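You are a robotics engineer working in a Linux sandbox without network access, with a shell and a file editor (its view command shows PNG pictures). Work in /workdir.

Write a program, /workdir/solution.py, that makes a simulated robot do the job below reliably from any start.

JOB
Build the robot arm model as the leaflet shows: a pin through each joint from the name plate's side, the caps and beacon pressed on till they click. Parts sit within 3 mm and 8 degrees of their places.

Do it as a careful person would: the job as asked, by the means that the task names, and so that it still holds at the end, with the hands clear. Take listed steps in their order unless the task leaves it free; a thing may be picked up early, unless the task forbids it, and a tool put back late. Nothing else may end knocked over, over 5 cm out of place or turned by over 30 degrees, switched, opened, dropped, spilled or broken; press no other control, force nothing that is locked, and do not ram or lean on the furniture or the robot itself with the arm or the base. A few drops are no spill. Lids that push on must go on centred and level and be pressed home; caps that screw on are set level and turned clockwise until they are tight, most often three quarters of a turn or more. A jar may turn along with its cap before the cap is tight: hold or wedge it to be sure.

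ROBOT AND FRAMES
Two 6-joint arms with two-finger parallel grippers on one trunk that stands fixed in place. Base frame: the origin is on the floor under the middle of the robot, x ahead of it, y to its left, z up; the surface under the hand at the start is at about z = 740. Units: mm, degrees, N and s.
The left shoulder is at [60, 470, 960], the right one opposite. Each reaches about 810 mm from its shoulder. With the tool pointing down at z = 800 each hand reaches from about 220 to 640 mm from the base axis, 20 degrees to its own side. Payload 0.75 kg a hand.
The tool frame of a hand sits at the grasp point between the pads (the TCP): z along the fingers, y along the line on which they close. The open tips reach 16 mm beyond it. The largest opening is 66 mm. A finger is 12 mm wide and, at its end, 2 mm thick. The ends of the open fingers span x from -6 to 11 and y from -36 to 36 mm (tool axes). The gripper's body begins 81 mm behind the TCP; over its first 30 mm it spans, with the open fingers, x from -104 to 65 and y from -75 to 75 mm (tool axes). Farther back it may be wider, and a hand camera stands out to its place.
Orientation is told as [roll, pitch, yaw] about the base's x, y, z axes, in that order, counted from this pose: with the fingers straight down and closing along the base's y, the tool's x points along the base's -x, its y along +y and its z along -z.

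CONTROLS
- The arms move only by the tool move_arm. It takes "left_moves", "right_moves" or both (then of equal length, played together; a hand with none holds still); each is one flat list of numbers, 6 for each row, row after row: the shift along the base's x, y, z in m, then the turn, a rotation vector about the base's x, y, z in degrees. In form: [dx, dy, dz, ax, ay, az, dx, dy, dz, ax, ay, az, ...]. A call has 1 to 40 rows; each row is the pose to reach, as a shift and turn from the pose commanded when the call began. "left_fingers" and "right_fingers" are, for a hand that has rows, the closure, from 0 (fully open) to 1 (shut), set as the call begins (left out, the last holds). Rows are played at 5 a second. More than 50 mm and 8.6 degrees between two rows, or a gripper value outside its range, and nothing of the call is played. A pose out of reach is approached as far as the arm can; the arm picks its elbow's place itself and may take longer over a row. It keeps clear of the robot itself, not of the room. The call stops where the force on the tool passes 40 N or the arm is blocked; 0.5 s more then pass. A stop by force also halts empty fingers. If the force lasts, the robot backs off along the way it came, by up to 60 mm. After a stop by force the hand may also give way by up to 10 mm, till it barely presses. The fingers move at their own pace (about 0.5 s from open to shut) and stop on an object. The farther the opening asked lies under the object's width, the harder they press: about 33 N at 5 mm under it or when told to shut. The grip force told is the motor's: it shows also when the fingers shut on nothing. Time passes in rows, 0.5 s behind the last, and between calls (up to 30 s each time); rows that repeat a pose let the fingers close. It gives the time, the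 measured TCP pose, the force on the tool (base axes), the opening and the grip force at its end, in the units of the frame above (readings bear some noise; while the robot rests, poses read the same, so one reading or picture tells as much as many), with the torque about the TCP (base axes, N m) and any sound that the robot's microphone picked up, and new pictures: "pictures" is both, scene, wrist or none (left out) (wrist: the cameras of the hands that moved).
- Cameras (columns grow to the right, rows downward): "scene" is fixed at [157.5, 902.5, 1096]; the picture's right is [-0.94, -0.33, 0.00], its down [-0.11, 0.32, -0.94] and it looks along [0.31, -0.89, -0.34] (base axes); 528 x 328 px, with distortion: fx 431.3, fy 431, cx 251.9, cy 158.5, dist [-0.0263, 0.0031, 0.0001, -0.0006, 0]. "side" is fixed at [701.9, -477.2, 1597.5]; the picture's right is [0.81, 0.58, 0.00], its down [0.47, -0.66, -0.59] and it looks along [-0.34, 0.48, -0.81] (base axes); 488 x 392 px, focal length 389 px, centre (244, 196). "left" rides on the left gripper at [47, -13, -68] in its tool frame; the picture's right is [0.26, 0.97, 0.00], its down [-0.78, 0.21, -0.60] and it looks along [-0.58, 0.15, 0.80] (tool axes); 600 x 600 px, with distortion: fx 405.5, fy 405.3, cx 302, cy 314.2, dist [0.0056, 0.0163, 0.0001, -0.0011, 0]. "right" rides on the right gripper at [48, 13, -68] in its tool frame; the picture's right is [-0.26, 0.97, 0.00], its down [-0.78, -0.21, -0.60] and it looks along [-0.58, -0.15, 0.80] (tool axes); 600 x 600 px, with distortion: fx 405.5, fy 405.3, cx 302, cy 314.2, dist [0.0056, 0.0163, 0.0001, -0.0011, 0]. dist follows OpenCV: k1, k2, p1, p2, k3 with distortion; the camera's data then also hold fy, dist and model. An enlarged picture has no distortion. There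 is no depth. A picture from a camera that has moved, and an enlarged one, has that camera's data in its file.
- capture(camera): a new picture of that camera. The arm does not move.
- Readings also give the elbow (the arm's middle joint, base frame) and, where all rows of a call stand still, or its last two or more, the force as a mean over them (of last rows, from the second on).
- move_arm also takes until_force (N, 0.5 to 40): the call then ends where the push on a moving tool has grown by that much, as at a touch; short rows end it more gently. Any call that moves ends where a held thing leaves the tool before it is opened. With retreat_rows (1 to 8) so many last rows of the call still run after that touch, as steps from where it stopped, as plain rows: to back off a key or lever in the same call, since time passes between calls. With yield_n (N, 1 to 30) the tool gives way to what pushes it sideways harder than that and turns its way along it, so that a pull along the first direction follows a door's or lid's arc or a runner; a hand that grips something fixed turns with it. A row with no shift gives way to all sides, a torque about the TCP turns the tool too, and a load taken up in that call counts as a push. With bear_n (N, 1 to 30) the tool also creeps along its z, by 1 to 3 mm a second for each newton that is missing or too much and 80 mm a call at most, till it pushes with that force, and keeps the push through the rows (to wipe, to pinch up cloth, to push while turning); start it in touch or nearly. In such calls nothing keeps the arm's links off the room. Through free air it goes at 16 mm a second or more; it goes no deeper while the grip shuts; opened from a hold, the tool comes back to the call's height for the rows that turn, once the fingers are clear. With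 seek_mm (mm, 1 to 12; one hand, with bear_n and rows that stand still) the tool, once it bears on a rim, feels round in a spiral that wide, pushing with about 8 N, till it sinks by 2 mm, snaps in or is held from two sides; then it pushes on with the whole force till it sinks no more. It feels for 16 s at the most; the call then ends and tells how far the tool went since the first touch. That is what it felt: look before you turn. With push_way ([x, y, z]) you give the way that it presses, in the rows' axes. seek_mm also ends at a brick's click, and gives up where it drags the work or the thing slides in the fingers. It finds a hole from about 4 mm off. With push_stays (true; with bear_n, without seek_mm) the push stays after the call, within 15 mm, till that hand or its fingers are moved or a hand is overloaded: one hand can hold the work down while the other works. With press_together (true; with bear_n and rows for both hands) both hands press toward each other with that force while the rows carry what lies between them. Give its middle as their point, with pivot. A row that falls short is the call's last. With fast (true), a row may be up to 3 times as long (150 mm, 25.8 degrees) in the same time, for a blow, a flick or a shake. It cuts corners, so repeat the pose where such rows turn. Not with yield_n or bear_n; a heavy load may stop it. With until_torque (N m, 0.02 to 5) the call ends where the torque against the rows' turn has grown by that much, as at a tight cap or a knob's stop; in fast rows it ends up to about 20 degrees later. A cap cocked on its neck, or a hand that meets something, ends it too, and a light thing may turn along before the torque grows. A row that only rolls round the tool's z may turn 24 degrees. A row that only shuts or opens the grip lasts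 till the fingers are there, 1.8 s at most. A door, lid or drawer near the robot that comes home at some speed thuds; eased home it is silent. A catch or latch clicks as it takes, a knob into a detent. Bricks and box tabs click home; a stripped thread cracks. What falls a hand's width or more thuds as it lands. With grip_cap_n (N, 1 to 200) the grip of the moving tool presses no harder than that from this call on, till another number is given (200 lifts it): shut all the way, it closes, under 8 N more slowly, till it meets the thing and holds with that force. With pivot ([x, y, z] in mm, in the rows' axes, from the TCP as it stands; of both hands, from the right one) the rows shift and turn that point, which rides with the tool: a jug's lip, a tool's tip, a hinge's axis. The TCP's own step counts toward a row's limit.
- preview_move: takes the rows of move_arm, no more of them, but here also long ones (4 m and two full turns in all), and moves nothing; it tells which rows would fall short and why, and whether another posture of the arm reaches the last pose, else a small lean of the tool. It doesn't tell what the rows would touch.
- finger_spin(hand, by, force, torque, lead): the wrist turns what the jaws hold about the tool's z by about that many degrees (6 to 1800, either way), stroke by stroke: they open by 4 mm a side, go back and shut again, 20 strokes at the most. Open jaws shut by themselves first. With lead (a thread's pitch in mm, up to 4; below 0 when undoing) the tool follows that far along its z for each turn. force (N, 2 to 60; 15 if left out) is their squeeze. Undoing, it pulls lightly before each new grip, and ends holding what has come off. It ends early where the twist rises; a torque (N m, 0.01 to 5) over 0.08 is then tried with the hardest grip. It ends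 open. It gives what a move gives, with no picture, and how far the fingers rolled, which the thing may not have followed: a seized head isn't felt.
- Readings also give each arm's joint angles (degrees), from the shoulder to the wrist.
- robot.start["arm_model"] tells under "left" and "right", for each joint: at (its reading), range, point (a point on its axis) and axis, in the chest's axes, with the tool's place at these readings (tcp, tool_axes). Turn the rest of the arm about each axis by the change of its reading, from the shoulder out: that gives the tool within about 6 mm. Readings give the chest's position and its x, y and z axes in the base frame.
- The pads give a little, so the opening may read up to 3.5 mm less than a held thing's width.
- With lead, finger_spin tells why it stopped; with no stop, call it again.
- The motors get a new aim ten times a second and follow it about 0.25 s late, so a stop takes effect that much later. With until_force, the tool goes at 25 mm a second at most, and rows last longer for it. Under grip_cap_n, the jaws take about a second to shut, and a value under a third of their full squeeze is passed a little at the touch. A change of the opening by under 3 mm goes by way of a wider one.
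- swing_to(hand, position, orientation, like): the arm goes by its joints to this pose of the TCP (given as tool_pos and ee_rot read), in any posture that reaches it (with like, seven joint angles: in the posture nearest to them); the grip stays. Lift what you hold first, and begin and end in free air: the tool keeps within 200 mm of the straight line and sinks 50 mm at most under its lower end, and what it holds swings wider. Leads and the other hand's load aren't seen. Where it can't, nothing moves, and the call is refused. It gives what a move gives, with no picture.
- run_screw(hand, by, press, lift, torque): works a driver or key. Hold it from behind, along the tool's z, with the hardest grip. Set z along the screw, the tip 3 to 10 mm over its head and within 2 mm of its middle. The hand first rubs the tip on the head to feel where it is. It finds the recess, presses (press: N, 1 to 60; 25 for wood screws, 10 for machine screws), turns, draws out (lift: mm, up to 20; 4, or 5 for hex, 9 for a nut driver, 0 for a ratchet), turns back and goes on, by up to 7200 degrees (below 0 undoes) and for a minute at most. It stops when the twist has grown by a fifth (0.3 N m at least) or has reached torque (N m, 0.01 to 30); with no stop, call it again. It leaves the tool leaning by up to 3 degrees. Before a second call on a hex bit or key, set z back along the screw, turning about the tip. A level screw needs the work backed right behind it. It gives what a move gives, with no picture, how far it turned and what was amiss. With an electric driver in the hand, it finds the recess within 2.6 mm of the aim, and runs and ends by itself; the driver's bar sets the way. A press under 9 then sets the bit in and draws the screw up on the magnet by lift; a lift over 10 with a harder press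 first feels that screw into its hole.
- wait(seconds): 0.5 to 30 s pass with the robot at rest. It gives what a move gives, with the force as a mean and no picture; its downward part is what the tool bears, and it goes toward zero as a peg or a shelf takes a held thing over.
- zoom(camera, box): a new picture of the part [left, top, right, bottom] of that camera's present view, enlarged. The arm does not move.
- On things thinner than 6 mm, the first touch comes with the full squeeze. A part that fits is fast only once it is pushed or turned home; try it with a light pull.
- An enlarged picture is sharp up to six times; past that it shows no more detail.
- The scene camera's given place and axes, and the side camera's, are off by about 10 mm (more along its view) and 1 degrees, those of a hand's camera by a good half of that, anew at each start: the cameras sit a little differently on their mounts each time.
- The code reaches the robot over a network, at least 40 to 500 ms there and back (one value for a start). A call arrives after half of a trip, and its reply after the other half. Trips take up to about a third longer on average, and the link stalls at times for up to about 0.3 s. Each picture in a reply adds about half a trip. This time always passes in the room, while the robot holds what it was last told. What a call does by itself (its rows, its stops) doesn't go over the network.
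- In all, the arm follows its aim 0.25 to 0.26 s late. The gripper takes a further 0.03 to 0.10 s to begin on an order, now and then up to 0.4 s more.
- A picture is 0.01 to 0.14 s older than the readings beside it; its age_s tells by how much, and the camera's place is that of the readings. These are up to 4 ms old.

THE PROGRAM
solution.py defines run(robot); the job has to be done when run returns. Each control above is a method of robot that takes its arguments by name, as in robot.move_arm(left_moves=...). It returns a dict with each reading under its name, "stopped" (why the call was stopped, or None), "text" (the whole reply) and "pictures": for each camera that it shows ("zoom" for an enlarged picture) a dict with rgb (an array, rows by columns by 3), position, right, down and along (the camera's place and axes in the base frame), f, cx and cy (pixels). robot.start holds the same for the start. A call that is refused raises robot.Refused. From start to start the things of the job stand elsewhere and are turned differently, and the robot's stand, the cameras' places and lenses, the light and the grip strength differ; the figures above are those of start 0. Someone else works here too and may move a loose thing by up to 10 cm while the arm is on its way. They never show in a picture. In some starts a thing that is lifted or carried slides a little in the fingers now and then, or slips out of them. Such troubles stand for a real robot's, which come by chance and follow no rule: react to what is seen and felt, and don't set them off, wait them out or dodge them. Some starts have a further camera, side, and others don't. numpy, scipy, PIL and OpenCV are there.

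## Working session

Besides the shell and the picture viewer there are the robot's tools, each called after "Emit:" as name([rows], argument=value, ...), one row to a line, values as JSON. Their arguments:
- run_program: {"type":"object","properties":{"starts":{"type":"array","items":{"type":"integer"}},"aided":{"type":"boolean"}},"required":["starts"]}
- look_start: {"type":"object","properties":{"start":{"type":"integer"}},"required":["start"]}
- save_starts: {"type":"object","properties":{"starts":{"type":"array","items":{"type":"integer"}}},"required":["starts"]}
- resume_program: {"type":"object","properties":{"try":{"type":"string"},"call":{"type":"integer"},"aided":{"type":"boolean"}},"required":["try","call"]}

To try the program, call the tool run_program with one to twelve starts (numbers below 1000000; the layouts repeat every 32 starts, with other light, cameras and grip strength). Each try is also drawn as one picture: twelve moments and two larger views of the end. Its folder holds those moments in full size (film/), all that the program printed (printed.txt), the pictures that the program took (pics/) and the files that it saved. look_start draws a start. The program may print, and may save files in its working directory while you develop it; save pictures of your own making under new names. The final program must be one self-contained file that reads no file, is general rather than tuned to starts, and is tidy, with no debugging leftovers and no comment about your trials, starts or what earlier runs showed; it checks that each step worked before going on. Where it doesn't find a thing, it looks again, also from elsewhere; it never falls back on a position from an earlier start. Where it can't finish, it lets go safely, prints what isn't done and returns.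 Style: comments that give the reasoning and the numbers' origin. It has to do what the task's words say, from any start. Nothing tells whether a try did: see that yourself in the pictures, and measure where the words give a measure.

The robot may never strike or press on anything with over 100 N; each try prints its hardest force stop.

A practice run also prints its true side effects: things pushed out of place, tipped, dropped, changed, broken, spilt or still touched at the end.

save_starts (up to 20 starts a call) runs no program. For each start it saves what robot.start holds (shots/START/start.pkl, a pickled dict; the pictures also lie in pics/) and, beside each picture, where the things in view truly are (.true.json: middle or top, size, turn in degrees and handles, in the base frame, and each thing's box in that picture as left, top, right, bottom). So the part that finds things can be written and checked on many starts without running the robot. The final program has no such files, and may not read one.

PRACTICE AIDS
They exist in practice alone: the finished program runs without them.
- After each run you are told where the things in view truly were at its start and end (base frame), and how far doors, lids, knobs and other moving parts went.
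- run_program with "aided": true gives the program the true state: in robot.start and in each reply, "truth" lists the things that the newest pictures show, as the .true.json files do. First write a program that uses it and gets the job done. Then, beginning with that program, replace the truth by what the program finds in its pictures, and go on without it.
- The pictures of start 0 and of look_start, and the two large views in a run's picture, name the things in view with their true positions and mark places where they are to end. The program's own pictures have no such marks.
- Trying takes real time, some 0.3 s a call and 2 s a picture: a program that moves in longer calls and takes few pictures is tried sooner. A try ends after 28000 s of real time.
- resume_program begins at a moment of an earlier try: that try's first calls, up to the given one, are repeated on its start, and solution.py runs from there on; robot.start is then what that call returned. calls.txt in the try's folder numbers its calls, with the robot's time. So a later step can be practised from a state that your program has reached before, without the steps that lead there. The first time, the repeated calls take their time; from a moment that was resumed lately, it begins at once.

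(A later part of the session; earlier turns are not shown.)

```bash
cd /workdir && cat src/d_see.py
```

```text
from c_arm import *


# ----------------------------------------------------------------------------
# Seeing.  Colour tells roughly where a thing is; its pose comes from fitting
# the edges of its shape to the steps in a picture.
# ----------------------------------------------------------------------------

SIZE = 600   # pixels a side, of a hand camera's picture and of an enlarged one
# Ranges of hue (degrees), saturation and value (percent), from shade to full light, after the cast is taken out.
COLOURS = {
    "green": [((120, 175), (42, 100), (6, 100))],
    "mint": [((105, 185), (9, 45), (25, 100))],
    "yellow": [((39, 68), (52, 100), (20, 100))],
    "orange": [((10, 42), (66, 100), (16, 100))],
    "red": [((340, 360), (50, 100), (14, 100)), ((0, 10), (50, 100), (14, 100))],
    "blue": [((200, 240), (50, 100), (12, 100))],
    "cream": [((34, 80), (4, 45), (22, 100)), ((0, 360), (0, 26), (90, 100))],
    "slate": [((190, 250), (13, 50), (8, 90))],
    "grey": [((0, 360), (0, 8), (20, 93)), ((170, 320), (0, 15), (20, 97))],
    "steel": [((0, 360), (0, 16), (20, 100))],
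    "paper": [((0, 360), (0, 17), (42, 100))],
    "black": [((0, 360), (0, 100), (0, 14)), ((0, 360), (0, 30), (0, 30))],
}
TABLE_COLOUR = np.array([147.0, 120.0, 99.0])   # the table's median over many pictures
CELL = 4.0   # mm, of a map of the table
RANDOM = np.random.default_rng(0)


def sample(image, uv):
    uv = uv.astype(np.float32)
    return cv2.remap(image, uv[..., 0], uv[..., 1], cv2.INTER_LINEAR, borderMode=cv2.BORDER_REPLICATE)


def drawn_from(covariance, count):
    """Random steps with this covariance; the first is no step at all."""
    values, vectors = np.linalg.eigh(covariance)
    return np.vstack([0 * values, RANDOM.normal(size=(count - 1, len(values))) * np.sqrt(np.abs(values)) @ vectors.T])


class Fit:
    """A thing's pose in a camera's frame, how well its edges match there (0 to 1), and how firmly they fix it."""

    def __init__(self, where, score=0.0, firmness=None):
        self.pose, self.score, self.firmness = where, score, firmness


class Picture:
    """A picture from a hand camera.  Poses in here are in the camera's frame."""

    def __init__(self, arm, shot):
        self.arm, self.reading = arm, arm.reading
        self.f, self.centre = shot["f"], np.array([shot["cx"], shot["cy"]]) - 0.5
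        rgb = cv2.GaussianBlur(shot["rgb"].astype(np.float32), (0, 0), 0.8)
        if arm.white is None:
            hue, saturation, value = cv2.cvtColor(rgb, cv2.COLOR_RGB2HSV).transpose(2, 0, 1)
            wood = np.median(rgb[(hue > 8) & (hue < 48) & (saturation > 0.14) & (saturation < 0.6) & (value > 60)], axis=0)
            arm.white = (TABLE_COLOUR / wood / np.mean(TABLE_COLOUR / wood)).astype(np.float32)
        self.rgb = cv2.convertScaleAbs(rgb * arm.white)
        self.hsv = cv2.cvtColor(self.rgb, cv2.COLOR_RGB2HSV_FULL)
        self.clear = np.ones((SIZE, SIZE), np.uint8)   # where the view is not blocked by a hand
        self.clear[:3], self.clear[-3:], self.clear[:, :3], self.clear[:, -3:] = 0, 0, 0, 0

    @property
    def pose(self):
        return self.arm.tool_at(self.reading + self.arm.offsets) @ self.arm.mount

    def expects(self, thing):
        return inv(self.arm.mount) @ thing.local if thing.parent is self.arm else inv(self.pose) @ thing.pose

    def project(self, points):
        return points[..., :2] / np.maximum(points[..., 2:], 5) * self.f + self.centre

    def blank(self, mask, solids, T, margin):
        """Clears the mask where the solids show, and `margin` pixels round them."""
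        for solid in solids:
            points = apply(T, solid)
            if points[:, 2].min() > 5:
                outline = cv2.convexHull(np.round(self.project(points)).astype(np.int32))
                cv2.fillConvexPoly(mask, outline, 0)
                cv2.polylines(mask, [outline], True, 0, int(2 * margin) + 1)

    def blank_hands(self, other):
        self.blank(self.clear, fingers_at(self.arm.width), inv(self.arm.mount), 2 + self.f / 300)
        self.blank(self.clear, fingers_at(other.width) + [box(*spans) for *spans, _ in HAND_BODY], inv(self.pose) @ other.tool, self.f / 200)

    def coloured(self, thing):
        mask = np.zeros((SIZE, SIZE), np.uint8)
        for ranges in sum((COLOURS[name] for name in thing.colours), []):
            low, high = np.round(np.transpose(ranges) * (255 / 360, 2.55, 2.55))
            mask |= cv2.inRange(self.hsv, tuple(low), tuple(high))
        return mask

    def edges(self, thing, T, others=None, most=260):
        """A thing's edge samples: their points, pixels, normals there (outward on outlines) and which are outlines.

        With `others` given, those hidden by these things or by the fingers or beyond the picture are left out.
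        """
        shape = thing.shape
        index, outline = shape.visible_edges(inv(T)[:3, 3])
        points = apply(T, shape.edge[index])
        shown = points[:, 2] > 12
        if others is not None and len(index):
            shown &= sample(self.clear, self.project(points)[None])[0] > 0
            nearer = points - 1.5 * unit(points)   # so that what a thing rests on does not hide it
            for other, where in others:
                shown[shown] = ~other.shape.hides(inv(where)[:3, 3], apply(inv(where), nearer[shown]), 0.2)
        keep = np.flatnonzero(shown)
        keep = keep[np.linspace(0, len(keep) - 1, min(most, len(keep))).astype(int)]
        index, outline, points = index[keep], outline[keep], points[keep]
        normal = np.cross(points, shape.edge_way[index] @ T[:3, :3].T)
        normal *= np.where((normal * ((shape.face1 + shape.face2)[index] @ T[:3, :3].T)).sum(1) < 0, -1, 1)[:, None]
        return points, self.project(points), unit(normal[:, :2]), outline, shown.mean() if len(shown) else 0.0

    def slopes(self, T, points, normal):
        """How far (pixels) each edge sample moves along its normal for steps of the thing in its own axes."""
        push = self.f * np.c_[normal, -(normal * points[:, :2]).sum(1) / points[:, 2]] / points[:, 2:]
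        return np.c_[push @ T[:3, :3], np.radians(np.cross(points - T[:3, 3], push)) @ T[:3, :3]]

    def steps_across(self, colour, uv, normal, outline, reach):
        """The four likeliest steps in the picture across each edge sample: their offsets and strengths."""
        k = np.arange(-reach - 3, reach + 4)
        line = uv[:, None] + normal[:, None] * k[:, None]
        aside = 1.5 * (normal[:, ::-1] * (1, -1))[:, None]
        left, middle, right = (sample(self.rgb, line + s * aside).astype(np.float32) for s in (-1, 0, 1))
        profile = (left + middle + right) / 3
        rise = norm(profile[:, 3:-1] - profile[:, 1:-3])
        before, here, after = rise[:, :-2], rise[:, 1:-1], rise[:, 2:]
        peak = (here >= before) & (here > after) & (here > 0.8 * norm(right - left)[:, 3:-3]) & (sample(self.clear, line)[:, 3:-3] > 0)
        grain = 3 + 0.03 * profile[:, 3:-3].max(2)
        own = sample(colour, line) > 0
        inside, outside = own[:, :-6] | own[:, 1:-5], own[:, 6:]
        strength = peak * here ** 2 / (here ** 2 + grain ** 2) * np.where(inside, 1, 0.3) * np.where(outside == outline[:, None], 0.6, 1)
        offset = k[3:-3] + np.clip(0.5 * (before - after) / np.minimum(before - 2 * here + after, -1e-3), -0.5, 0.5)
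        best = np.argsort(-strength * (1 - 0.3 * np.abs(offset) / reach), axis=1)[:, :4]
        return np.take_along_axis(offset, best, 1), np.take_along_axis(strength, best, 1)

    def fit(self, thing, T, expected, doubt, reach, others):
        """Draws a pose onto the edges found within `reach` pixels, weighed against the expected pose and its doubt."""
        colour = self.coloured(thing)
        scale = self.f / max(apply(T, thing.shape.middle)[2], 40)
        fine = math.hypot(0.9, 0.2 * scale)   # a right edge lies within a pixel and the 0.2 mm that a shape may be off
        # Blur and glare swell or shrink an outline, which would pass for distance: that is a seventh unknown.
        trust = np.diag(np.full(7, (3 / fine) ** 2))
        trust[:6, :6] = np.linalg.inv(doubt)
        for stage, span in enumerate(np.geomspace(max(reach, 3 * fine), 3 * fine, 3)):
            points, uv, normal, outline, share = self.edges(thing, T, others)
            if len(points) < 12:
                return Fit(T)
            offset, strength = self.steps_across(colour, uv, normal, outline, int(span) + 1)
            J, away = np.c_[self.slopes(T, points, normal), outline], np.r_[own_step(expected, T), 0]
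            # Samples of one edge err together, so that a whole shape counts like some forty free ones.
            worth = np.where(outline, 1.0, 0.3)
            worth *= 40 * share / worth.sum()
            # Parallel edges make false fits, so the first stage sets out from several poses at once.
            steps = drawn_from(np.linalg.inv(trust + J.T @ J / len(J) * (4 / span) ** 2), 1 if stage else 16)
            for blur in np.geomspace(max(span / 3.5, fine), max(span / 10, fine), 6):
                match = strength * np.exp(-0.5 * ((offset - (steps @ J.T)[..., None]) / blur) ** 2)
                weight = match / (match.sum(2, keepdims=True) + 0.2) * worth[:, None] / blur ** 2
                firmness = (J.T * weight.sum(2)[:, None]) @ J
                steps = np.linalg.solve(firmness + trust, ((weight * offset).sum(2) @ J - trust @ away)[..., None])[..., 0]
            scores = match.max(2) @ worth / worth.sum() - 0.003 * (((away + steps) @ trust) * (away + steps)).sum(1)
            best = scores.argmax()
            T = stepped(T, steps[best, :6])
        F = firmness[best]
        return Fit(T, scores[best], F[:6, :6] - np.outer(F[6, :6], F[6, :6]) / (F[6, 6] + trust[6, 6]))

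    def search(self, thing, poses, reach):
        """Slides each pose over a small copy of the picture by up to `reach` pixels; returns them, best match first."""
        middle = apply(poses[0], thing.shape.middle)
        centre, scale = self.project(middle), min(1.5, 32 * middle[2] / (self.f * thing.shape.radius))
        r = int(reach * scale) + 1
        half = r + 48
        grid = centre + np.stack(np.meshgrid(*[np.arange(-half, half + 1) / scale] * 2), -1)
        image = np.sqrt(sample(cv2.GaussianBlur(self.rgb, (0, 0), 0.45 / scale), grid).astype(np.float32) + 4) * 16
        dx, dy = cv2.Sobel(image, -1, 1, 0), cv2.Sobel(image, -1, 0, 1)
        edge = cv2.Canny(dx.astype(np.int16), dy.astype(np.int16), 18, 30, L2gradient=True) > 0
        facing = 0.5 * np.arctan2(2 * (dx * dy).sum(2), (dx * dx - dy * dy).sum(2))
        colour, clear = cv2.GaussianBlur(self.coloured(thing), (0, 0), 0.7 / scale), sample(self.clear, grid) > 0
        maps = []
        for a in np.arange(16) * math.pi / 8:
            far = cv2.distanceTransform((~(edge & clear & (np.abs(np.cos(facing - a)) > 0.92))).astype(np.uint8), cv2.DIST_L2, 3)
            inside = sample(colour, grid - np.array([math.cos(a), math.sin(a)]) * 2 / scale)
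            maps.append(np.where(clear, np.clip(1.15 - far / 2.6, 0, 1) * np.minimum(60 + 1.5 * inside, 255), 90).astype(np.uint8))
        windows = np.lib.stride_tricks.sliding_window_view(np.array(maps), (2 * r + 1, 2 * r + 1), axis=(1, 2))
        found = []
        for T in poses:
            T = turned_about(T, turn_onto(apply(T, thing.shape.middle), middle), np.zeros(3))
            _, uv, normal, outline, _ = self.edges(thing, T, most=130)
            u, v = np.clip(np.round((uv - centre) * scale) + 48, 0, 96).astype(int).T
            bins = np.round(np.arctan2(normal[:, 1], normal[:, 0]) * 8 / math.pi).astype(int) % 16
            hits = windows[bins, v, u]
            total = hits.sum(0, dtype=np.int32) + hits[outline].sum(0, dtype=np.int32)
            at = centre + (np.array(np.unravel_index(total.argmax(), total.shape))[::-1] - r) / scale
            way = np.r_[(at - self.centre) / self.f, 1]
            found.append((total.max() / (1 + len(u) + outline.sum()), moved(T, way * middle[2] - middle)))
        return [T for _, T in sorted(found, key=lambda f: -f[0])]


class Belief:
    """One Kalman filter for the poses of all things, the arms' joint offsets and the cameras' places on the hands.

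    Every thing fitted in a picture thus also calibrates the arm that took it, and what a hand holds, what it
    aims at and the hand itself end up right relative to each other, which is all that a fit needs.
    """

    log=[]#DEV
    # Right fits score 0.5 to 0.9 and chance fits up to 0.25, or 0.45 when many places are tried.
    LIKELY, SURE = 0.33, 0.45

    def __init__(self, kit, arms):
        self.things = kit.things
        members = kit.things + [m for arm in arms for m in (arm, (arm, "usual"), (arm, "mount"), arm.jaws)]
        self.slot = {member: slice(6 * k, 6 * k + 6) for k, member in enumerate(members)}
        self.P = np.zeros((6 * len(members),) * 2)
        self.posture = {arm: np.full(6, 1e4) for arm in arms}
        for arm in arms:
            self.put(arm.jaws, arm, arm.tool, 0.1, 0.05)
            self.doubt_calibration(arm)

    def reset(self, member, covariance):
        s = self.slot[member]
        self.P[s], self.P[:, s] = 0, 0
        self.P[s, s] = covariance

    def doubt_calibration(self, arm):
        self.reset((arm, "usual"), np.diag([0.8, 0.7, 0.9, 3, 1.8, 4]) ** 2)
        self.reset((arm, "mount"), np.diag([4, 4, 5, 0.7, 0.7, 0.7]) ** 2)

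    def put(self, thing, parent, where, mm, degrees, frame=None):
        """Sets a thing's pose anew, with a doubt as for `shake`."""
        thing.parent, thing.local = parent, inv(parent.pose) @ where if parent else where
        self.reset(thing, 0)
        self.shake(thing, mm, degrees, frame)

    def shake(self, thing, mm, degrees, frame=None):
        """Allows that a thing has moved so much, along and about a frame's axes (else the robot's, at its middle)."""
        frame = pose(p=thing.middle) if frame is None else frame
        spread = lever(inv(thing.pose) @ frame) * np.r_[np.broadcast_to(mm, 3), np.broadcast_to(degrees, 3)]
        self.P[self.slot[thing], self.slot[thing]] += spread @ spread.T

    def loosen(self, root):
        """After a touch the model may have slid on the table, and its parts may lean as far as their play lets them."""
        self.shake(root, (1, 1, 0), (0, 0, 0.7))
        for part in sorted(self.things, key=lambda t: len(t.chain)):
            if part.mate and part.parent is part.mate and root in part.chain:
                self.put(part, part.mate, part.goal, 0.3, 1.6, part.goal @ shift(*part.tip + part.depth / 2 * Z))

    def visit(self, arm, reading):
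        """A tenth of a degree of each offset changes with posture: what is known of that part fades as the arm moves."""
        keep = math.exp(-norm(reading - self.posture[arm]) / 40)
        self.posture[arm] = reading
        now, usual = self.slot[arm], self.slot[arm, "usual"]
        arm.offsets = keep * arm.offsets + (1 - keep) * arm.usual
        self.P[now] = keep * self.P[now] + (1 - keep) * self.P[usual]
        self.P[:, now] = keep * self.P[:, now] + (1 - keep) * self.P[:, usual]
        self.P[now, now] += (1 - keep ** 2) * 0.13 ** 2 * np.eye(6)

    def levers(self, picture, thing):
        """How the thing's pose in the picture changes with each number in the filter."""
        arm, seen = picture.arm, picture.expects(thing)
        G = np.zeros((6, len(self.P)))
        G[:, self.slot[thing]], G[:, self.slot[arm, "mount"]] = np.eye(6), -lever(inv(seen))
        if thing.parent is not arm:
            back = inv(thing.pose)
            for link in thing.chain[1:]:
                G[:, self.slot[link]] = lever(back @ link.pose) @ (link.own_steps(link.q) if isinstance(link, Arm) else np.eye(6))
            G[:, self.slot[arm]] = -lever(inv(arm.mount @ seen)) @ arm.own_steps(picture.reading + arm.offsets)
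        return G

    def correct(self, change):
        for member, s in self.slot.items():
            if isinstance(member, Arm):
                member.offsets, member.usual = member.offsets + change[s], member.usual + change[self.slot[member, "usual"]]
                member.mount = stepped(member.mount, change[self.slot[member, "mount"]])
            elif isinstance(member, Thing) and member.known:
                member.local = stepped(member.local, change[s])

    def learn(self, picture, thing, fit):
        for _ in range(2):   # large corrections are not quite linear
            G = self.levers(picture, thing)
            shared = self.P @ G.T
            self.correct(shared @ np.linalg.solve(G @ shared, own_step(picture.expects(thing), fit.pose)))
        self.P -= shared @ np.linalg.solve(np.eye(6) + fit.firmness @ G @ shared, fit.firmness) @ shared.T
        self.P = (self.P + self.P.T) / 2

    def in_the_way(self, picture, thing, where):
        """The other things that may hide part of this one, with their poses."""
        middle, near = apply(where, thing.shape.middle), []
        for other in self.things:
            if other.known and other is not thing and thing is not picture.arm.jaws:
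                T = picture.expects(other)
                centre = apply(T, other.shape.middle)
                share = np.clip(centre @ middle / (middle @ middle), 0, 1)
                if norm(centre - share * middle) < other.shape.radius + thing.shape.radius:
                    near.append((other, T))
        return near

    def share_shown(self, picture, thing):
        where = picture.expects(thing)
        middle = apply(where, thing.shape.middle)
        size = picture.f * thing.shape.radius / max(middle[2], 5)
        if middle[2] < 15 or np.abs(picture.project(middle) - SIZE / 2).max() > SIZE / 2 + size:
            return 0.0
        return picture.edges(thing, where, self.in_the_way(picture, thing, where))[4]

    def match(self, picture, thing, start=None):
        """The best fit of a thing in a picture, within what is in doubt."""
        expected, G = picture.expects(thing), self.levers(picture, thing)
        doubt, others = G @ self.P @ G.T, self.in_the_way(picture, thing, expected)
        points, _, normal, _, _ = picture.edges(thing, expected, [])
        if not len(points):
            return Fit(expected)
        J = picture.slopes(expected, points, normal)
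        reach = 3 * math.sqrt(np.quantile(((J @ doubt) * J).sum(1), 0.8))
        near = 6 + 0.15 * min(picture.f * thing.shape.radius / points[:, 2].mean(), 200)
        starts = [expected if start is None else start]
        if reach > near and start is None:
            starts += picture.search(thing, [stepped(expected, s) for s in drawn_from(doubt, 30)], min(reach, 200))[:3]
        return max((picture.fit(thing, T, expected, doubt, min(reach, near), others) for T in starts), key=lambda f: f.score)

    def observe(self, picture, thing, least=0.3, enough=SURE):
        """Looks for a thing where it should be, and learns from it.  Returns the score, None if too little shows."""
        self.visit(picture.arm, picture.reading)
        if self.share_shown(picture, thing) < least:
            return None
        fit = self.match(picture, thing)
        if fit.score > enough:
            self.learn(picture, thing, fit)
        return fit.score

    def colour_map(self, thing, pictures, height):
        """Points over the table, and how often each shows a thing's colour where no known thing accounts for it."""
        grid = np.stack(np.broadcast_arrays(np.arange(185, 900, CELL)[:, None], np.arange(-590, 550, CELL), height), -1)
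        votes, views = np.zeros((2,) + grid.shape[:2], np.float32)
        for picture in pictures:
            free, colour = picture.clear.copy(), picture.coloured(thing)
            for other in self.things:
                if other.known and other is not thing:
                    where = picture.expects(other)
                    margin = 2 * picture.f / max(norm(where[:3, 3]), 50)
                    if other.mate or "paper" in other.colours:
                        picture.blank(free, other.shape.solids, where, margin)
                    else:   # parts may lie on a tray or on the base
                        beside = np.full_like(colour, 255)
                        picture.blank(beside, other.shape.solids, where, margin)
                        colour &= beside | ~picture.coloured(other)
            uv = picture.project(apply(inv(picture.pose), grid))
            shown = sample(free, uv)
            views += shown
            votes += shown * (sample(colour, uv) > 127)
        return grid, votes / (views + 0.5)

    def find_leaflet(self, leaflet, pictures):
        """Its top is lost against the wall, but its foot is a step from wood to paper of known length."""
        grid, paper = self.colour_map(leaflet, pictures, TABLE)
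        cells = np.stack(np.meshgrid(*[np.arange(-250, 251, CELL)] * 2, indexing="ij"), -1)
        matches = {}
        for yaw in range(-50, 51, 2):
            back, aside = np.moveaxis(cells @ rot(Z, yaw)[:2, :2], -1, 0)
            near = (np.abs(back) < 20) & (np.abs(aside) < 245)
            sheet = near & (back > 0) & (np.abs(aside) < 212)
            matches[yaw] = cv2.filter2D(paper, -1, sheet / sheet.sum() - (near & ~sheet) / (near & ~sheet).sum())
        yaw = max(matches, key=lambda a: matches[a].max())
        if matches[yaw].max() > 0.3:
            self.put(leaflet, None, pose(rot(Z, yaw), grid.reshape(-1, 3)[matches[yaw].argmax()]), 4, 1)
        return leaflet.known

    def spots(self, thing, pictures):
        """Where a thing may lie, by its colour; likeliest first."""
        grid, share = self.colour_map(thing, pictures, apply(thing.lying(thing.rests[0], (0, 0)), thing.shape.middle)[2])
        radius = thing.shape.radius / CELL
        # A thing stands out from what is round it: a wide patch of its colour counts for little.
        share = cv2.GaussianBlur(share, (0, 0), 0.4 * radius) - 0.8 * cv2.GaussianBlur(share, (0, 0), 1.2 * radius)
        share[:2], share[-2:], share[:, :2], share[:, -2:] = 1, 1, 1, 1   # walls and floor peak at the border
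        peaks = (share == cv2.dilate(share, np.ones((int(radius) | 3,) * 2))) & (share > 0.01) & (share < 1)
        return grid[peaks][np.argsort(-share[peaks])]

    def guesses(self, thing, picture, spot, mm, degrees):
        """Fits of a thing near a spot on the table, in each way that it can lie."""
        self.visit(picture.arm, picture.reading)
        camera = picture.pose
        eye, size = camera[:3, 3], picture.f * thing.shape.radius / max(apply(inv(camera), spot)[2], 50)
        for rest in thing.rests:
            same = sum(angle(rest @ T[:3, :3] @ rest.T @ Z, Z) < 1 for T in thing.twins)
            poses = [thing.lying(rot(Z, yaw) @ rest, spot) for yaw in np.arange(0, 360 / same, 10)]
            for T in camera @ picture.search(thing, inv(camera) @ poses, 0.8 * size + 4)[:3]:
                ray = apply(T, thing.shape.middle) - eye
                middle = eye + ray * (apply(poses[0], thing.shape.middle) - eye)[2] / ray[2]
                self.put(thing, None, thing.lying(T[:3, :3], middle), (15, 15, mm), (degrees, degrees, 15))
                yield self.match(picture, thing, picture.expects(thing))

    def find(self, thing, pictures, mm=4, degrees=7):
        """Looks for a thing all over the table, allowing it so much height and tilt.  Returns whether it was found."""
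        best = self.SURE, None, None
        for spot in self.spots(thing, pictures)[:6]:
            self.put(thing, None, thing.lying(thing.rests[0], spot), 0, 0)
            around = spot + np.c_[arc(thing.shape.radius), np.zeros(36)] * [[[0.5]], [[0.9]]]
            worth = {p: sample(p.clear, p.project(apply(inv(p.pose), around))).mean() ** 3 * self.share_shown(p, thing)
                     * p.f / norm(p.pose[:3, 3] - spot) for p in pictures}
            views = [p for p in sorted(worth, key=worth.get)[:-4:-1] if worth[p] > 0.3 * max(worth.values())]
            for fit in sorted(self.guesses(thing, views[0], spot, mm, degrees), key=lambda f: -f.score)[:3] if views else ():
                if fit.score > best[0] - 0.1:
                    self.put(thing, None, views[0].pose @ fit.pose, 2.5, 3)
                    score = np.mean([fit.score] + [self.match(p, thing).score for p in views[1:]])
                    score *= min(1, 0.5 + self.share_shown(views[0], thing))
                    self.log.append((thing.name,spot,views[0],fit,score))#DEV
                    best = max(best, (score, thing.pose, views), key=lambda b: b[0])
            if best[0] > 0.72:
                break
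        self.score = best[0]#DEV
        _, where, views = best
        if not views:
            thing.local = None
        elif thing.mate:
            self.put(thing, None, where, 3, 4)
        else:   # the base and the trays lie flat, which tells the arms where the table is
            self.put(thing, None, thing.lying(rot(Z, heading(where[:, 0])), apply(where, thing.shape.middle)), (30, 30, 0.1), (0.05, 0.05, 6))
        for picture in views or ():
            self.observe(picture, thing)
        return thing.known
```

```bash
cd /workdir && cat src/e_plan.py
```

```text
from d_see import *


# ----------------------------------------------------------------------------
# Planning: which hand takes a part, how, and by what way.
# ----------------------------------------------------------------------------

def packed(xs, ys, zs, radius):
    """Balls (x, y, z, radius) that fill a box, corners included."""
    spans = [np.linspace(a + 0.6 * radius, b - 0.6 * radius, math.ceil((b - a) / radius / 1.3)) for a, b in (xs, ys, zs)]
    return np.array([(*centre, radius) for centre in itertools.product(*spans)])


def finger_balls():
    balls = list(packed((-28, 26), (8, 38), (-81, -48), 12))
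    for share in np.linspace(0, 1, 14) ** 1.3:
        a, b, d, c = FINGER[:4] + (FINGER[4:] - FINGER[:4]) * share
        for p, q in ((a, b), (b, c), (c, d), (d, a)):
            balls += [(*point, 2 * share) for point in np.linspace(p, q, int(norm(q - p) / (3 + 5 * share)) + 1, endpoint=False)]
    return np.array(balls)


BODY_BALLS = np.vstack([packed(*block) for block in HAND_BODY])
FINGER_BALLS = finger_balls()
PAD = 2.5          # the pads' middle, along the tool's x
STAND_OFF = 70.0   # from this far back along its fingers a hand has a good view of what it is to grip
SPARE = 15.0       # the fingers open this much wider than what they are to grip


def hand_balls(width):
    return np.vstack([BODY_BALLS] + [(FINGER_BALLS + (0, width / 2, 0, 0)) * (1, s, 1, 1) for s in (1, -1)])


def skin(thing):
    """A thing's edges as balls."""
    points = thing.shape.edge[::max(1, len(thing.shape.edge) // 250)]
    return np.c_[points, np.zeros(len(points))]


def carried(poses, balls):
    """The balls at each of the poses."""
    poses = np.asarray(poses)
    centres = balls[:, :3] @ np.swapaxes(poses[..., :3, :3], -1, -2) + poses[..., None, :3, 3]
    return np.concatenate([centres, np.broadcast_to(balls[:, 3:], centres.shape[:-1] + (1,))], -1)


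def facing(arm, eye, target, roll=0.0):
    """The tool pose that has the camera at `eye` and the target in the free part of its picture, above the fingertips."""
    R = rot(Z, heading(eye - arm.shoulder) + roll) @ np.diag([-1.0, 1, -1])
    R = turn_onto(R @ (-0.23, 0.06 * arm.side, 1), target - eye) @ R
    return pose(R, eye - R @ arm.design_mount[:3, 3])


class Grasp:
    def __init__(self, tool, width, cost):
        self.tool, self.width, self.cost = tool, width, cost   # the tool's pose in the thing's frame
        self.opening = min(width + SPARE, OPEN)


@functools.cache
def grasps(thing):
    """All ways to grip a thing at its holds in which nothing but the pads touches it."""
    found = []
    for point, line, width, cost in thing.holds:
        shut, opened = hand_balls(width + 1.5), hand_balls(min(width + SPARE, OPEN))
        for way, turn, reach in itertools.product((1,) if thing.round else (1, -1), range(0, 360, 10), (5, 9, 13)):
            R = turn_onto(Y, way * line) @ rot(Y, turn)
            T = pose(R, point - R @ (PAD, 0, reach))
            balls = np.vstack([carried(T, shut), carried(T @ shift(z=-20), opened)])
            if (thing.shape.distance(balls[:, :3], 31) > balls[:, 3]).all():
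                found.append(Grasp(T, width, cost + (reach / 13) ** 2))   # the very tips hold least well
    return found


def pinches(top, bottom, reach):
    """Grasps along a pin's axis between two heights; the fingertips end 17 mm less `reach` beyond the axis."""
    R = turn_onto(Y, Z)
    return [Grasp(pose(R @ rot(Z, turn), (0, 0, (top + bottom) / 2)) @ shift(-PAD - 1, 0, -reach), top - bottom + 4, 0) for turn in (0, 180)]


class Station:
    """A pose, on the table or on a mate, in which a thing is picked up or let go, and the straight way by which it leaves or comes."""

    def __init__(self, local, away=50 * Z, mate=None):
        self.local, self.local_away, self.mate = local, away, mate

    @property
    def pose(self):
        return self.mate.pose @ self.local if self.mate else self.local

    @property
    def away(self):
        return self.mate.pose[:3, :3] @ self.local_away if self.mate else self.local_away


class Leg:
    """One carry: an arm and its grasp, the tool's poses at both ends, and the station where it ends."""

    def __init__(self, arm, grasp, first, last, station):
        self.arm, self.grasp, self.first, self.last, self.station = arm, grasp, first, last, station


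class Planner:
    def __init__(self, kit, arms):
        self.kit, self.arms = kit, arms

    def others(self, *ignored):
        """All that is in the way, but for these things and what they carry."""
        return [t for t in self.kit.things if t.known and not any(link in ignored for link in t.chain)]

    def room(self, balls, things, enough=20.0):
        """The least distance of each set of balls from the table, the walls, the robot's platform and the things."""
        points, radius = balls[..., :3].reshape(-1, 3), balls[..., 3].ravel()
        x, y, z = points.T
        far = np.minimum.reduce([z - TABLE, 915 - x, y + 605, np.maximum(x - 178, z - 842), radius + enough])
        for thing in things:
            near = np.flatnonzero(((points - thing.middle) ** 2).sum(1) < (thing.shape.radius + radius + enough) ** 2)
            if len(near):
                inside = apply(inv(thing.pose), points[near])
                far[near] = np.minimum(far[near], thing.shape.distance(inside, enough + radius[near].max()))
        return (far - radius).reshape(balls.shape[:-1]).min(-1)

    def arm_balls(self, arm, path, width):
        """Forearm, hand and load of an arm along a path of joint angles."""
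        elbow, wrist, tools = arm.frames(path)
        balls = np.vstack([BODY_BALLS, hand_balls(width)[len(BODY_BALLS)::3]] + ([carried(arm.held.local, skin(arm.held)[::3])] if arm.held else []))
        link = np.stack([np.c_[wrist + (elbow - wrist) * share, np.full(len(path), 45.0)] for share in np.linspace(0, 1, 7)], 1)
        return np.concatenate([carried(tools, balls), link], 1)

    def arm_room(self, arm, path, width, elbow_room=0.0):
        balls = self.arm_balls(arm, path, width)
        other = self.arms[arm is self.arms[0]]
        theirs = self.arm_balls(other, other.q[None], other.width)[0]
        apart = [(cdist(ours[:, :3], theirs[:, :3]) - ours[:, 3:] - theirs[:, 3]).min() for ours in balls]
        return np.minimum(self.room(balls, self.others(*self.arms)), np.array(apart) - elbow_room)

    def route(self, arm, goal, width):
        """Joint angles by which an arm gets to a pose, clear of everything.  Tipping the shoulder back lifts the hand."""
        start, (end, awkward) = arm.q, arm.joints_for(goal, 4)
        if np.isinf(awkward):
            raise Trouble(f"the {arm.name} arm does not reach there")
        ends = self.arm_room(arm, np.array([start, end]), width)
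        places = arm.tool_at([start, end])[:, :3, 3]

        @functools.cache
        def free(a, b):
            path = np.linspace(a, b, int(np.abs(np.subtract(b, a)) @ (10, 10, 7, 3, 4, 2) / 22) + 2)
            away = cdist(arm.tool_at(path)[:, :3, 3], places)
            return (self.arm_room(arm, path, width) > np.minimum((ends - 1 + 0.1 * away).min(1), 18)).all()

        def lifted(q, by, drawn_in):
            return np.clip(q + by * np.array([0, -1 - drawn_in, 1.4 * drawn_in, 0, 0, 0]), LOWEST, HIGHEST) if by else q

        for drawn_in in (0, 0.7):
            for a, b in sorted(itertools.product((0, 6, 13, 22, 34), repeat=2), key=sum):
                corners = [tuple(q) for q in (start, lifted(start, a, drawn_in), lifted(end, b, drawn_in), end)]
                if all(p == q or free(p, q) for p, q in zip(corners, corners[1:])):
                    return np.array(list(dict.fromkeys(corners)))
        raise Trouble(f"the {arm.name} arm finds no free way there")

    def viewpoint(self, point, distance, arms, things=(), unlike=()):
        """An arm and a pose from which it sees what these things have round a point, and not from where `unlike` look."""
        choices = []
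        for bearing, height in itertools.product(range(0, 360, 20), (15, 30, 45, 60, 75) if things else (55, 75)):
            way = rot(Z, bearing) @ rot(Y, -height) @ X
            eye = point + distance * way
            for arm in arms:
                tools = np.array([facing(arm, eye, point, roll) for roll in range(-90, 91, 30)])
                joints, awkward = arm.joints_for(tools)
                costs = awkward + norm(joints - arm.q) / 100 + sum(4 * (way @ unit(other - point)) ** 4 for other in unlike)
                choices += [(costs[k], arm, joints[k], eye) for k in np.argsort(costs)[:2] if costs[k] < np.inf]
        best = np.inf, None, None
        for cost, arm, q, eye in sorted(choices, key=lambda c: c[0]):
            if cost < best[0] and self.arm_room(arm, q[None], OPEN, 60)[0] > 18:
                cost += sum(8 * self.share_hidden(thing, point, eye, arm) for thing in things)
                best = min(best, (cost, arm, arm.tool_at(q)), key=lambda b: b[0])
        if not best[1]:
            raise Trouble("no hand gets a view of the place")
        return best[1:]

    def share_hidden(self, thing, point, eye, arm):
        """How much of a thing's edges near a point the other hand and the other things hide from an arm's eye."""
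        edges = apply(thing.pose, thing.shape.edge[thing.shape.visible_edges(apply(inv(thing.pose), eye))[0]])
        edges = edges[np.argsort(norm(edges - point))[:160:4]]
        other = self.arms[arm is self.arms[0]]
        balls, rays = self.arm_balls(other, other.q[None], other.width)[0], unit(edges - eye)
        ahead = np.clip(rays @ (balls[:, :3] - eye).T, 0, norm(edges - eye)[:, None] + 200)
        hidden = (norm(eye + rays[:, None] * ahead[..., None] - balls[:, :3]) < balls[:, 3] + 4 * (balls[:, 3] > 0)).any(1)
        for t in self.kit.things:
            if t.known and t is not thing and norm(t.middle - point) < t.shape.radius + 120:
                hidden |= t.shape.hides(apply(inv(t.pose), eye), apply(inv(t.pose), edges - 2 * rays))
        return hidden.mean()

    def effort(self, arm, tools, away):
        """How awkward it is to work at (arrays of) tool poses, to come there and to leave."""
        lifted = tools.copy()
        lifted[..., :3, 3] += away
        lean = np.degrees(np.arccos(np.clip(-tools[..., 2, 2], -1, 1)))
        return sum(arm.joints_for(T)[1] for T in (tools, lifted, tools @ shift(z=-STAND_OFF))) / 2 + (lean / 45) ** 2

    def tightness(self, thing, tool, grasp, away):
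        """What it costs to have so little room round the hand as it comes, grips and leaves (inf: it would touch)."""
        coming = [tool @ shift(z=-back) for back in (0, 12, 30, STAND_OFF)]
        leaving = [moved(tool, away * share) for share in (0, 0.3, 0.6, 1)]
        balls = np.concatenate([carried(coming, hand_balls(grasp.opening)), carried(leaving, hand_balls(grasp.width + 1))])
        room = self.room(balls, self.others(thing), 5).min()
        return (5 - room) ** 2 / 12 if room > 0.8 else np.inf

    def free_stations(self, thing, keep_off=()):
        """Poses in which a thing can be laid down on free parts of the table."""
        grid = np.array(list(itertools.product(range(250, 680, 25), range(-450, 451, 25), [TABLE + 3])))
        things = self.others(thing)
        taken = np.vstack([carried(t.pose, skin(t))[:, :2] for t in things] + list(keep_off))
        free = cKDTree(taken).query(grid[:, :2])[0] > max(thing.shape.radius + 8, 40)
        for t in things:
            free &= t.shape.distance(apply(inv(t.pose), grid)) > 0
        grid = grid[free]
        # Where both arms reach, and where each works best.
        wanted = [(400, 0), (520, 0), (300, 170), (300, -170), (430, 330), (430, -330)]
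        spots = {tuple(grid[norm(grid[:, :2] - spot).argmin()]) for spot in wanted if len(grid)}
        yaws = range(0, 360, 360 if thing.round else 20)
        return [Station(thing.lying(rot(Z, yaw) @ rest, spot)) for spot in spots for rest in thing.rests[:thing.steady] for yaw in yaws]

    def carry(self, thing, ends, stops=(), arms=None, options=None):
        """The best series of carries that takes a thing to one of the ends, laying it down at stops where need be.

        Reach is worked out for all grasps at all stations; room is checked only for those that the best series uses.
        """
        stations, options = [Station(thing.pose, 50 * Z * (not options)), *stops, *ends], options or grasps(thing)
        own = thing.twins[:, None] @ np.array([g.tool for g in options])
        lowest = np.vstack([BODY_BALLS, np.c_[np.vstack(fingers_at(OPEN / 2)), np.zeros(16)]])
        cost = np.full((len(stations), 2) + own.shape[:2], np.inf, np.float32)   # by station, arm, twin and grasp
        # A hand should see the point where its part meets the mate; its camera takes in 36 degrees to each side.
        tips = [np.linalg.inv(own @ arm.design_mount) @ np.r_[thing.tip - 10 * Z, 1] for arm in self.arms]
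        blind = [np.clip(np.degrees(np.arctan2(np.abs(p[..., :2]).max(-1), p[..., 2])) - 30, 0, 20) / 4 for p in tips]
        for s, station in enumerate(stations):
            tools = station.pose @ own
            clear = (tools[..., 2, :3] @ lowest[:, :3].T - lowest[:, 3]).min(-1) + tools[..., 2, 3] > TABLE - 1
            for a, arm in enumerate(self.arms):
                if arm in (arms or self.arms):
                    cost[s, a][clear] = self.effort(arm, tools[clear], station.away) + bool(station.mate) * blind[a][clear]
        cost += np.array([g.cost / 2 for g in options], np.float32)
        least, checked, first_end = cost.min(2), set(), 1 + len(stops)
        for _ in range(1500):
            # What it costs to finish from each station, with no carry more, with one, with two and with three.
            left = [np.where(np.arange(len(stations)) >= first_end, 0, np.inf).astype(np.float32)]
            for _ in range(3 if stops else 1):
                holding = (least + left[-1][:, None, None]).min(0)
                left.append(np.minimum(left[0], (least + holding).min((1, 2)) + 3))
            if np.isinf(left[-1][0]):
                break
            legs, s, sound = [], 0, True
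            while s < first_end:
                total = least[s] + least + left[-2 - len(legs)][:, None, None]
                total[0] = np.inf
                after, a, g = np.unravel_index(total.argmin(), total.shape)
                tools = []
                for k in (s, after):
                    twin = cost[k, a, :, g].argmin()
                    tools.append(stations[k].pose @ own[twin, g])
                    if (k, twin, g) not in checked:
                        checked.add((k, twin, g))
                        cost[k, :, twin, g] += self.tightness(thing, tools[-1], options[g], stations[k].away)
                        least[k], sound = cost[k].min(1), False
                legs.append(Leg(self.arms[a], options[g], *tools, stations[after]))
                s = after
            if sound:
                return legs, left[-1][0] - 3
        return [], np.inf

    def grip_in_place(self, thing, options, arms=None):
        legs, _ = self.carry(thing, [Station(thing.pose, 0 * Z)], arms=arms, options=options)
        if not legs:
            raise Trouble(f"no hand gets at the {thing.name}")
        return legs[0]

    def way_to_seat(self, thing):
        seat = [Station(thing.seat, thing.seat[:3, 2] * (thing.depth + 25), thing.mate)]
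        direct = self.carry(thing, seat)
        return direct if direct[1] < 7 else min(direct, self.carry(thing, seat, self.free_stations(thing)), key=lambda c: c[1])
```

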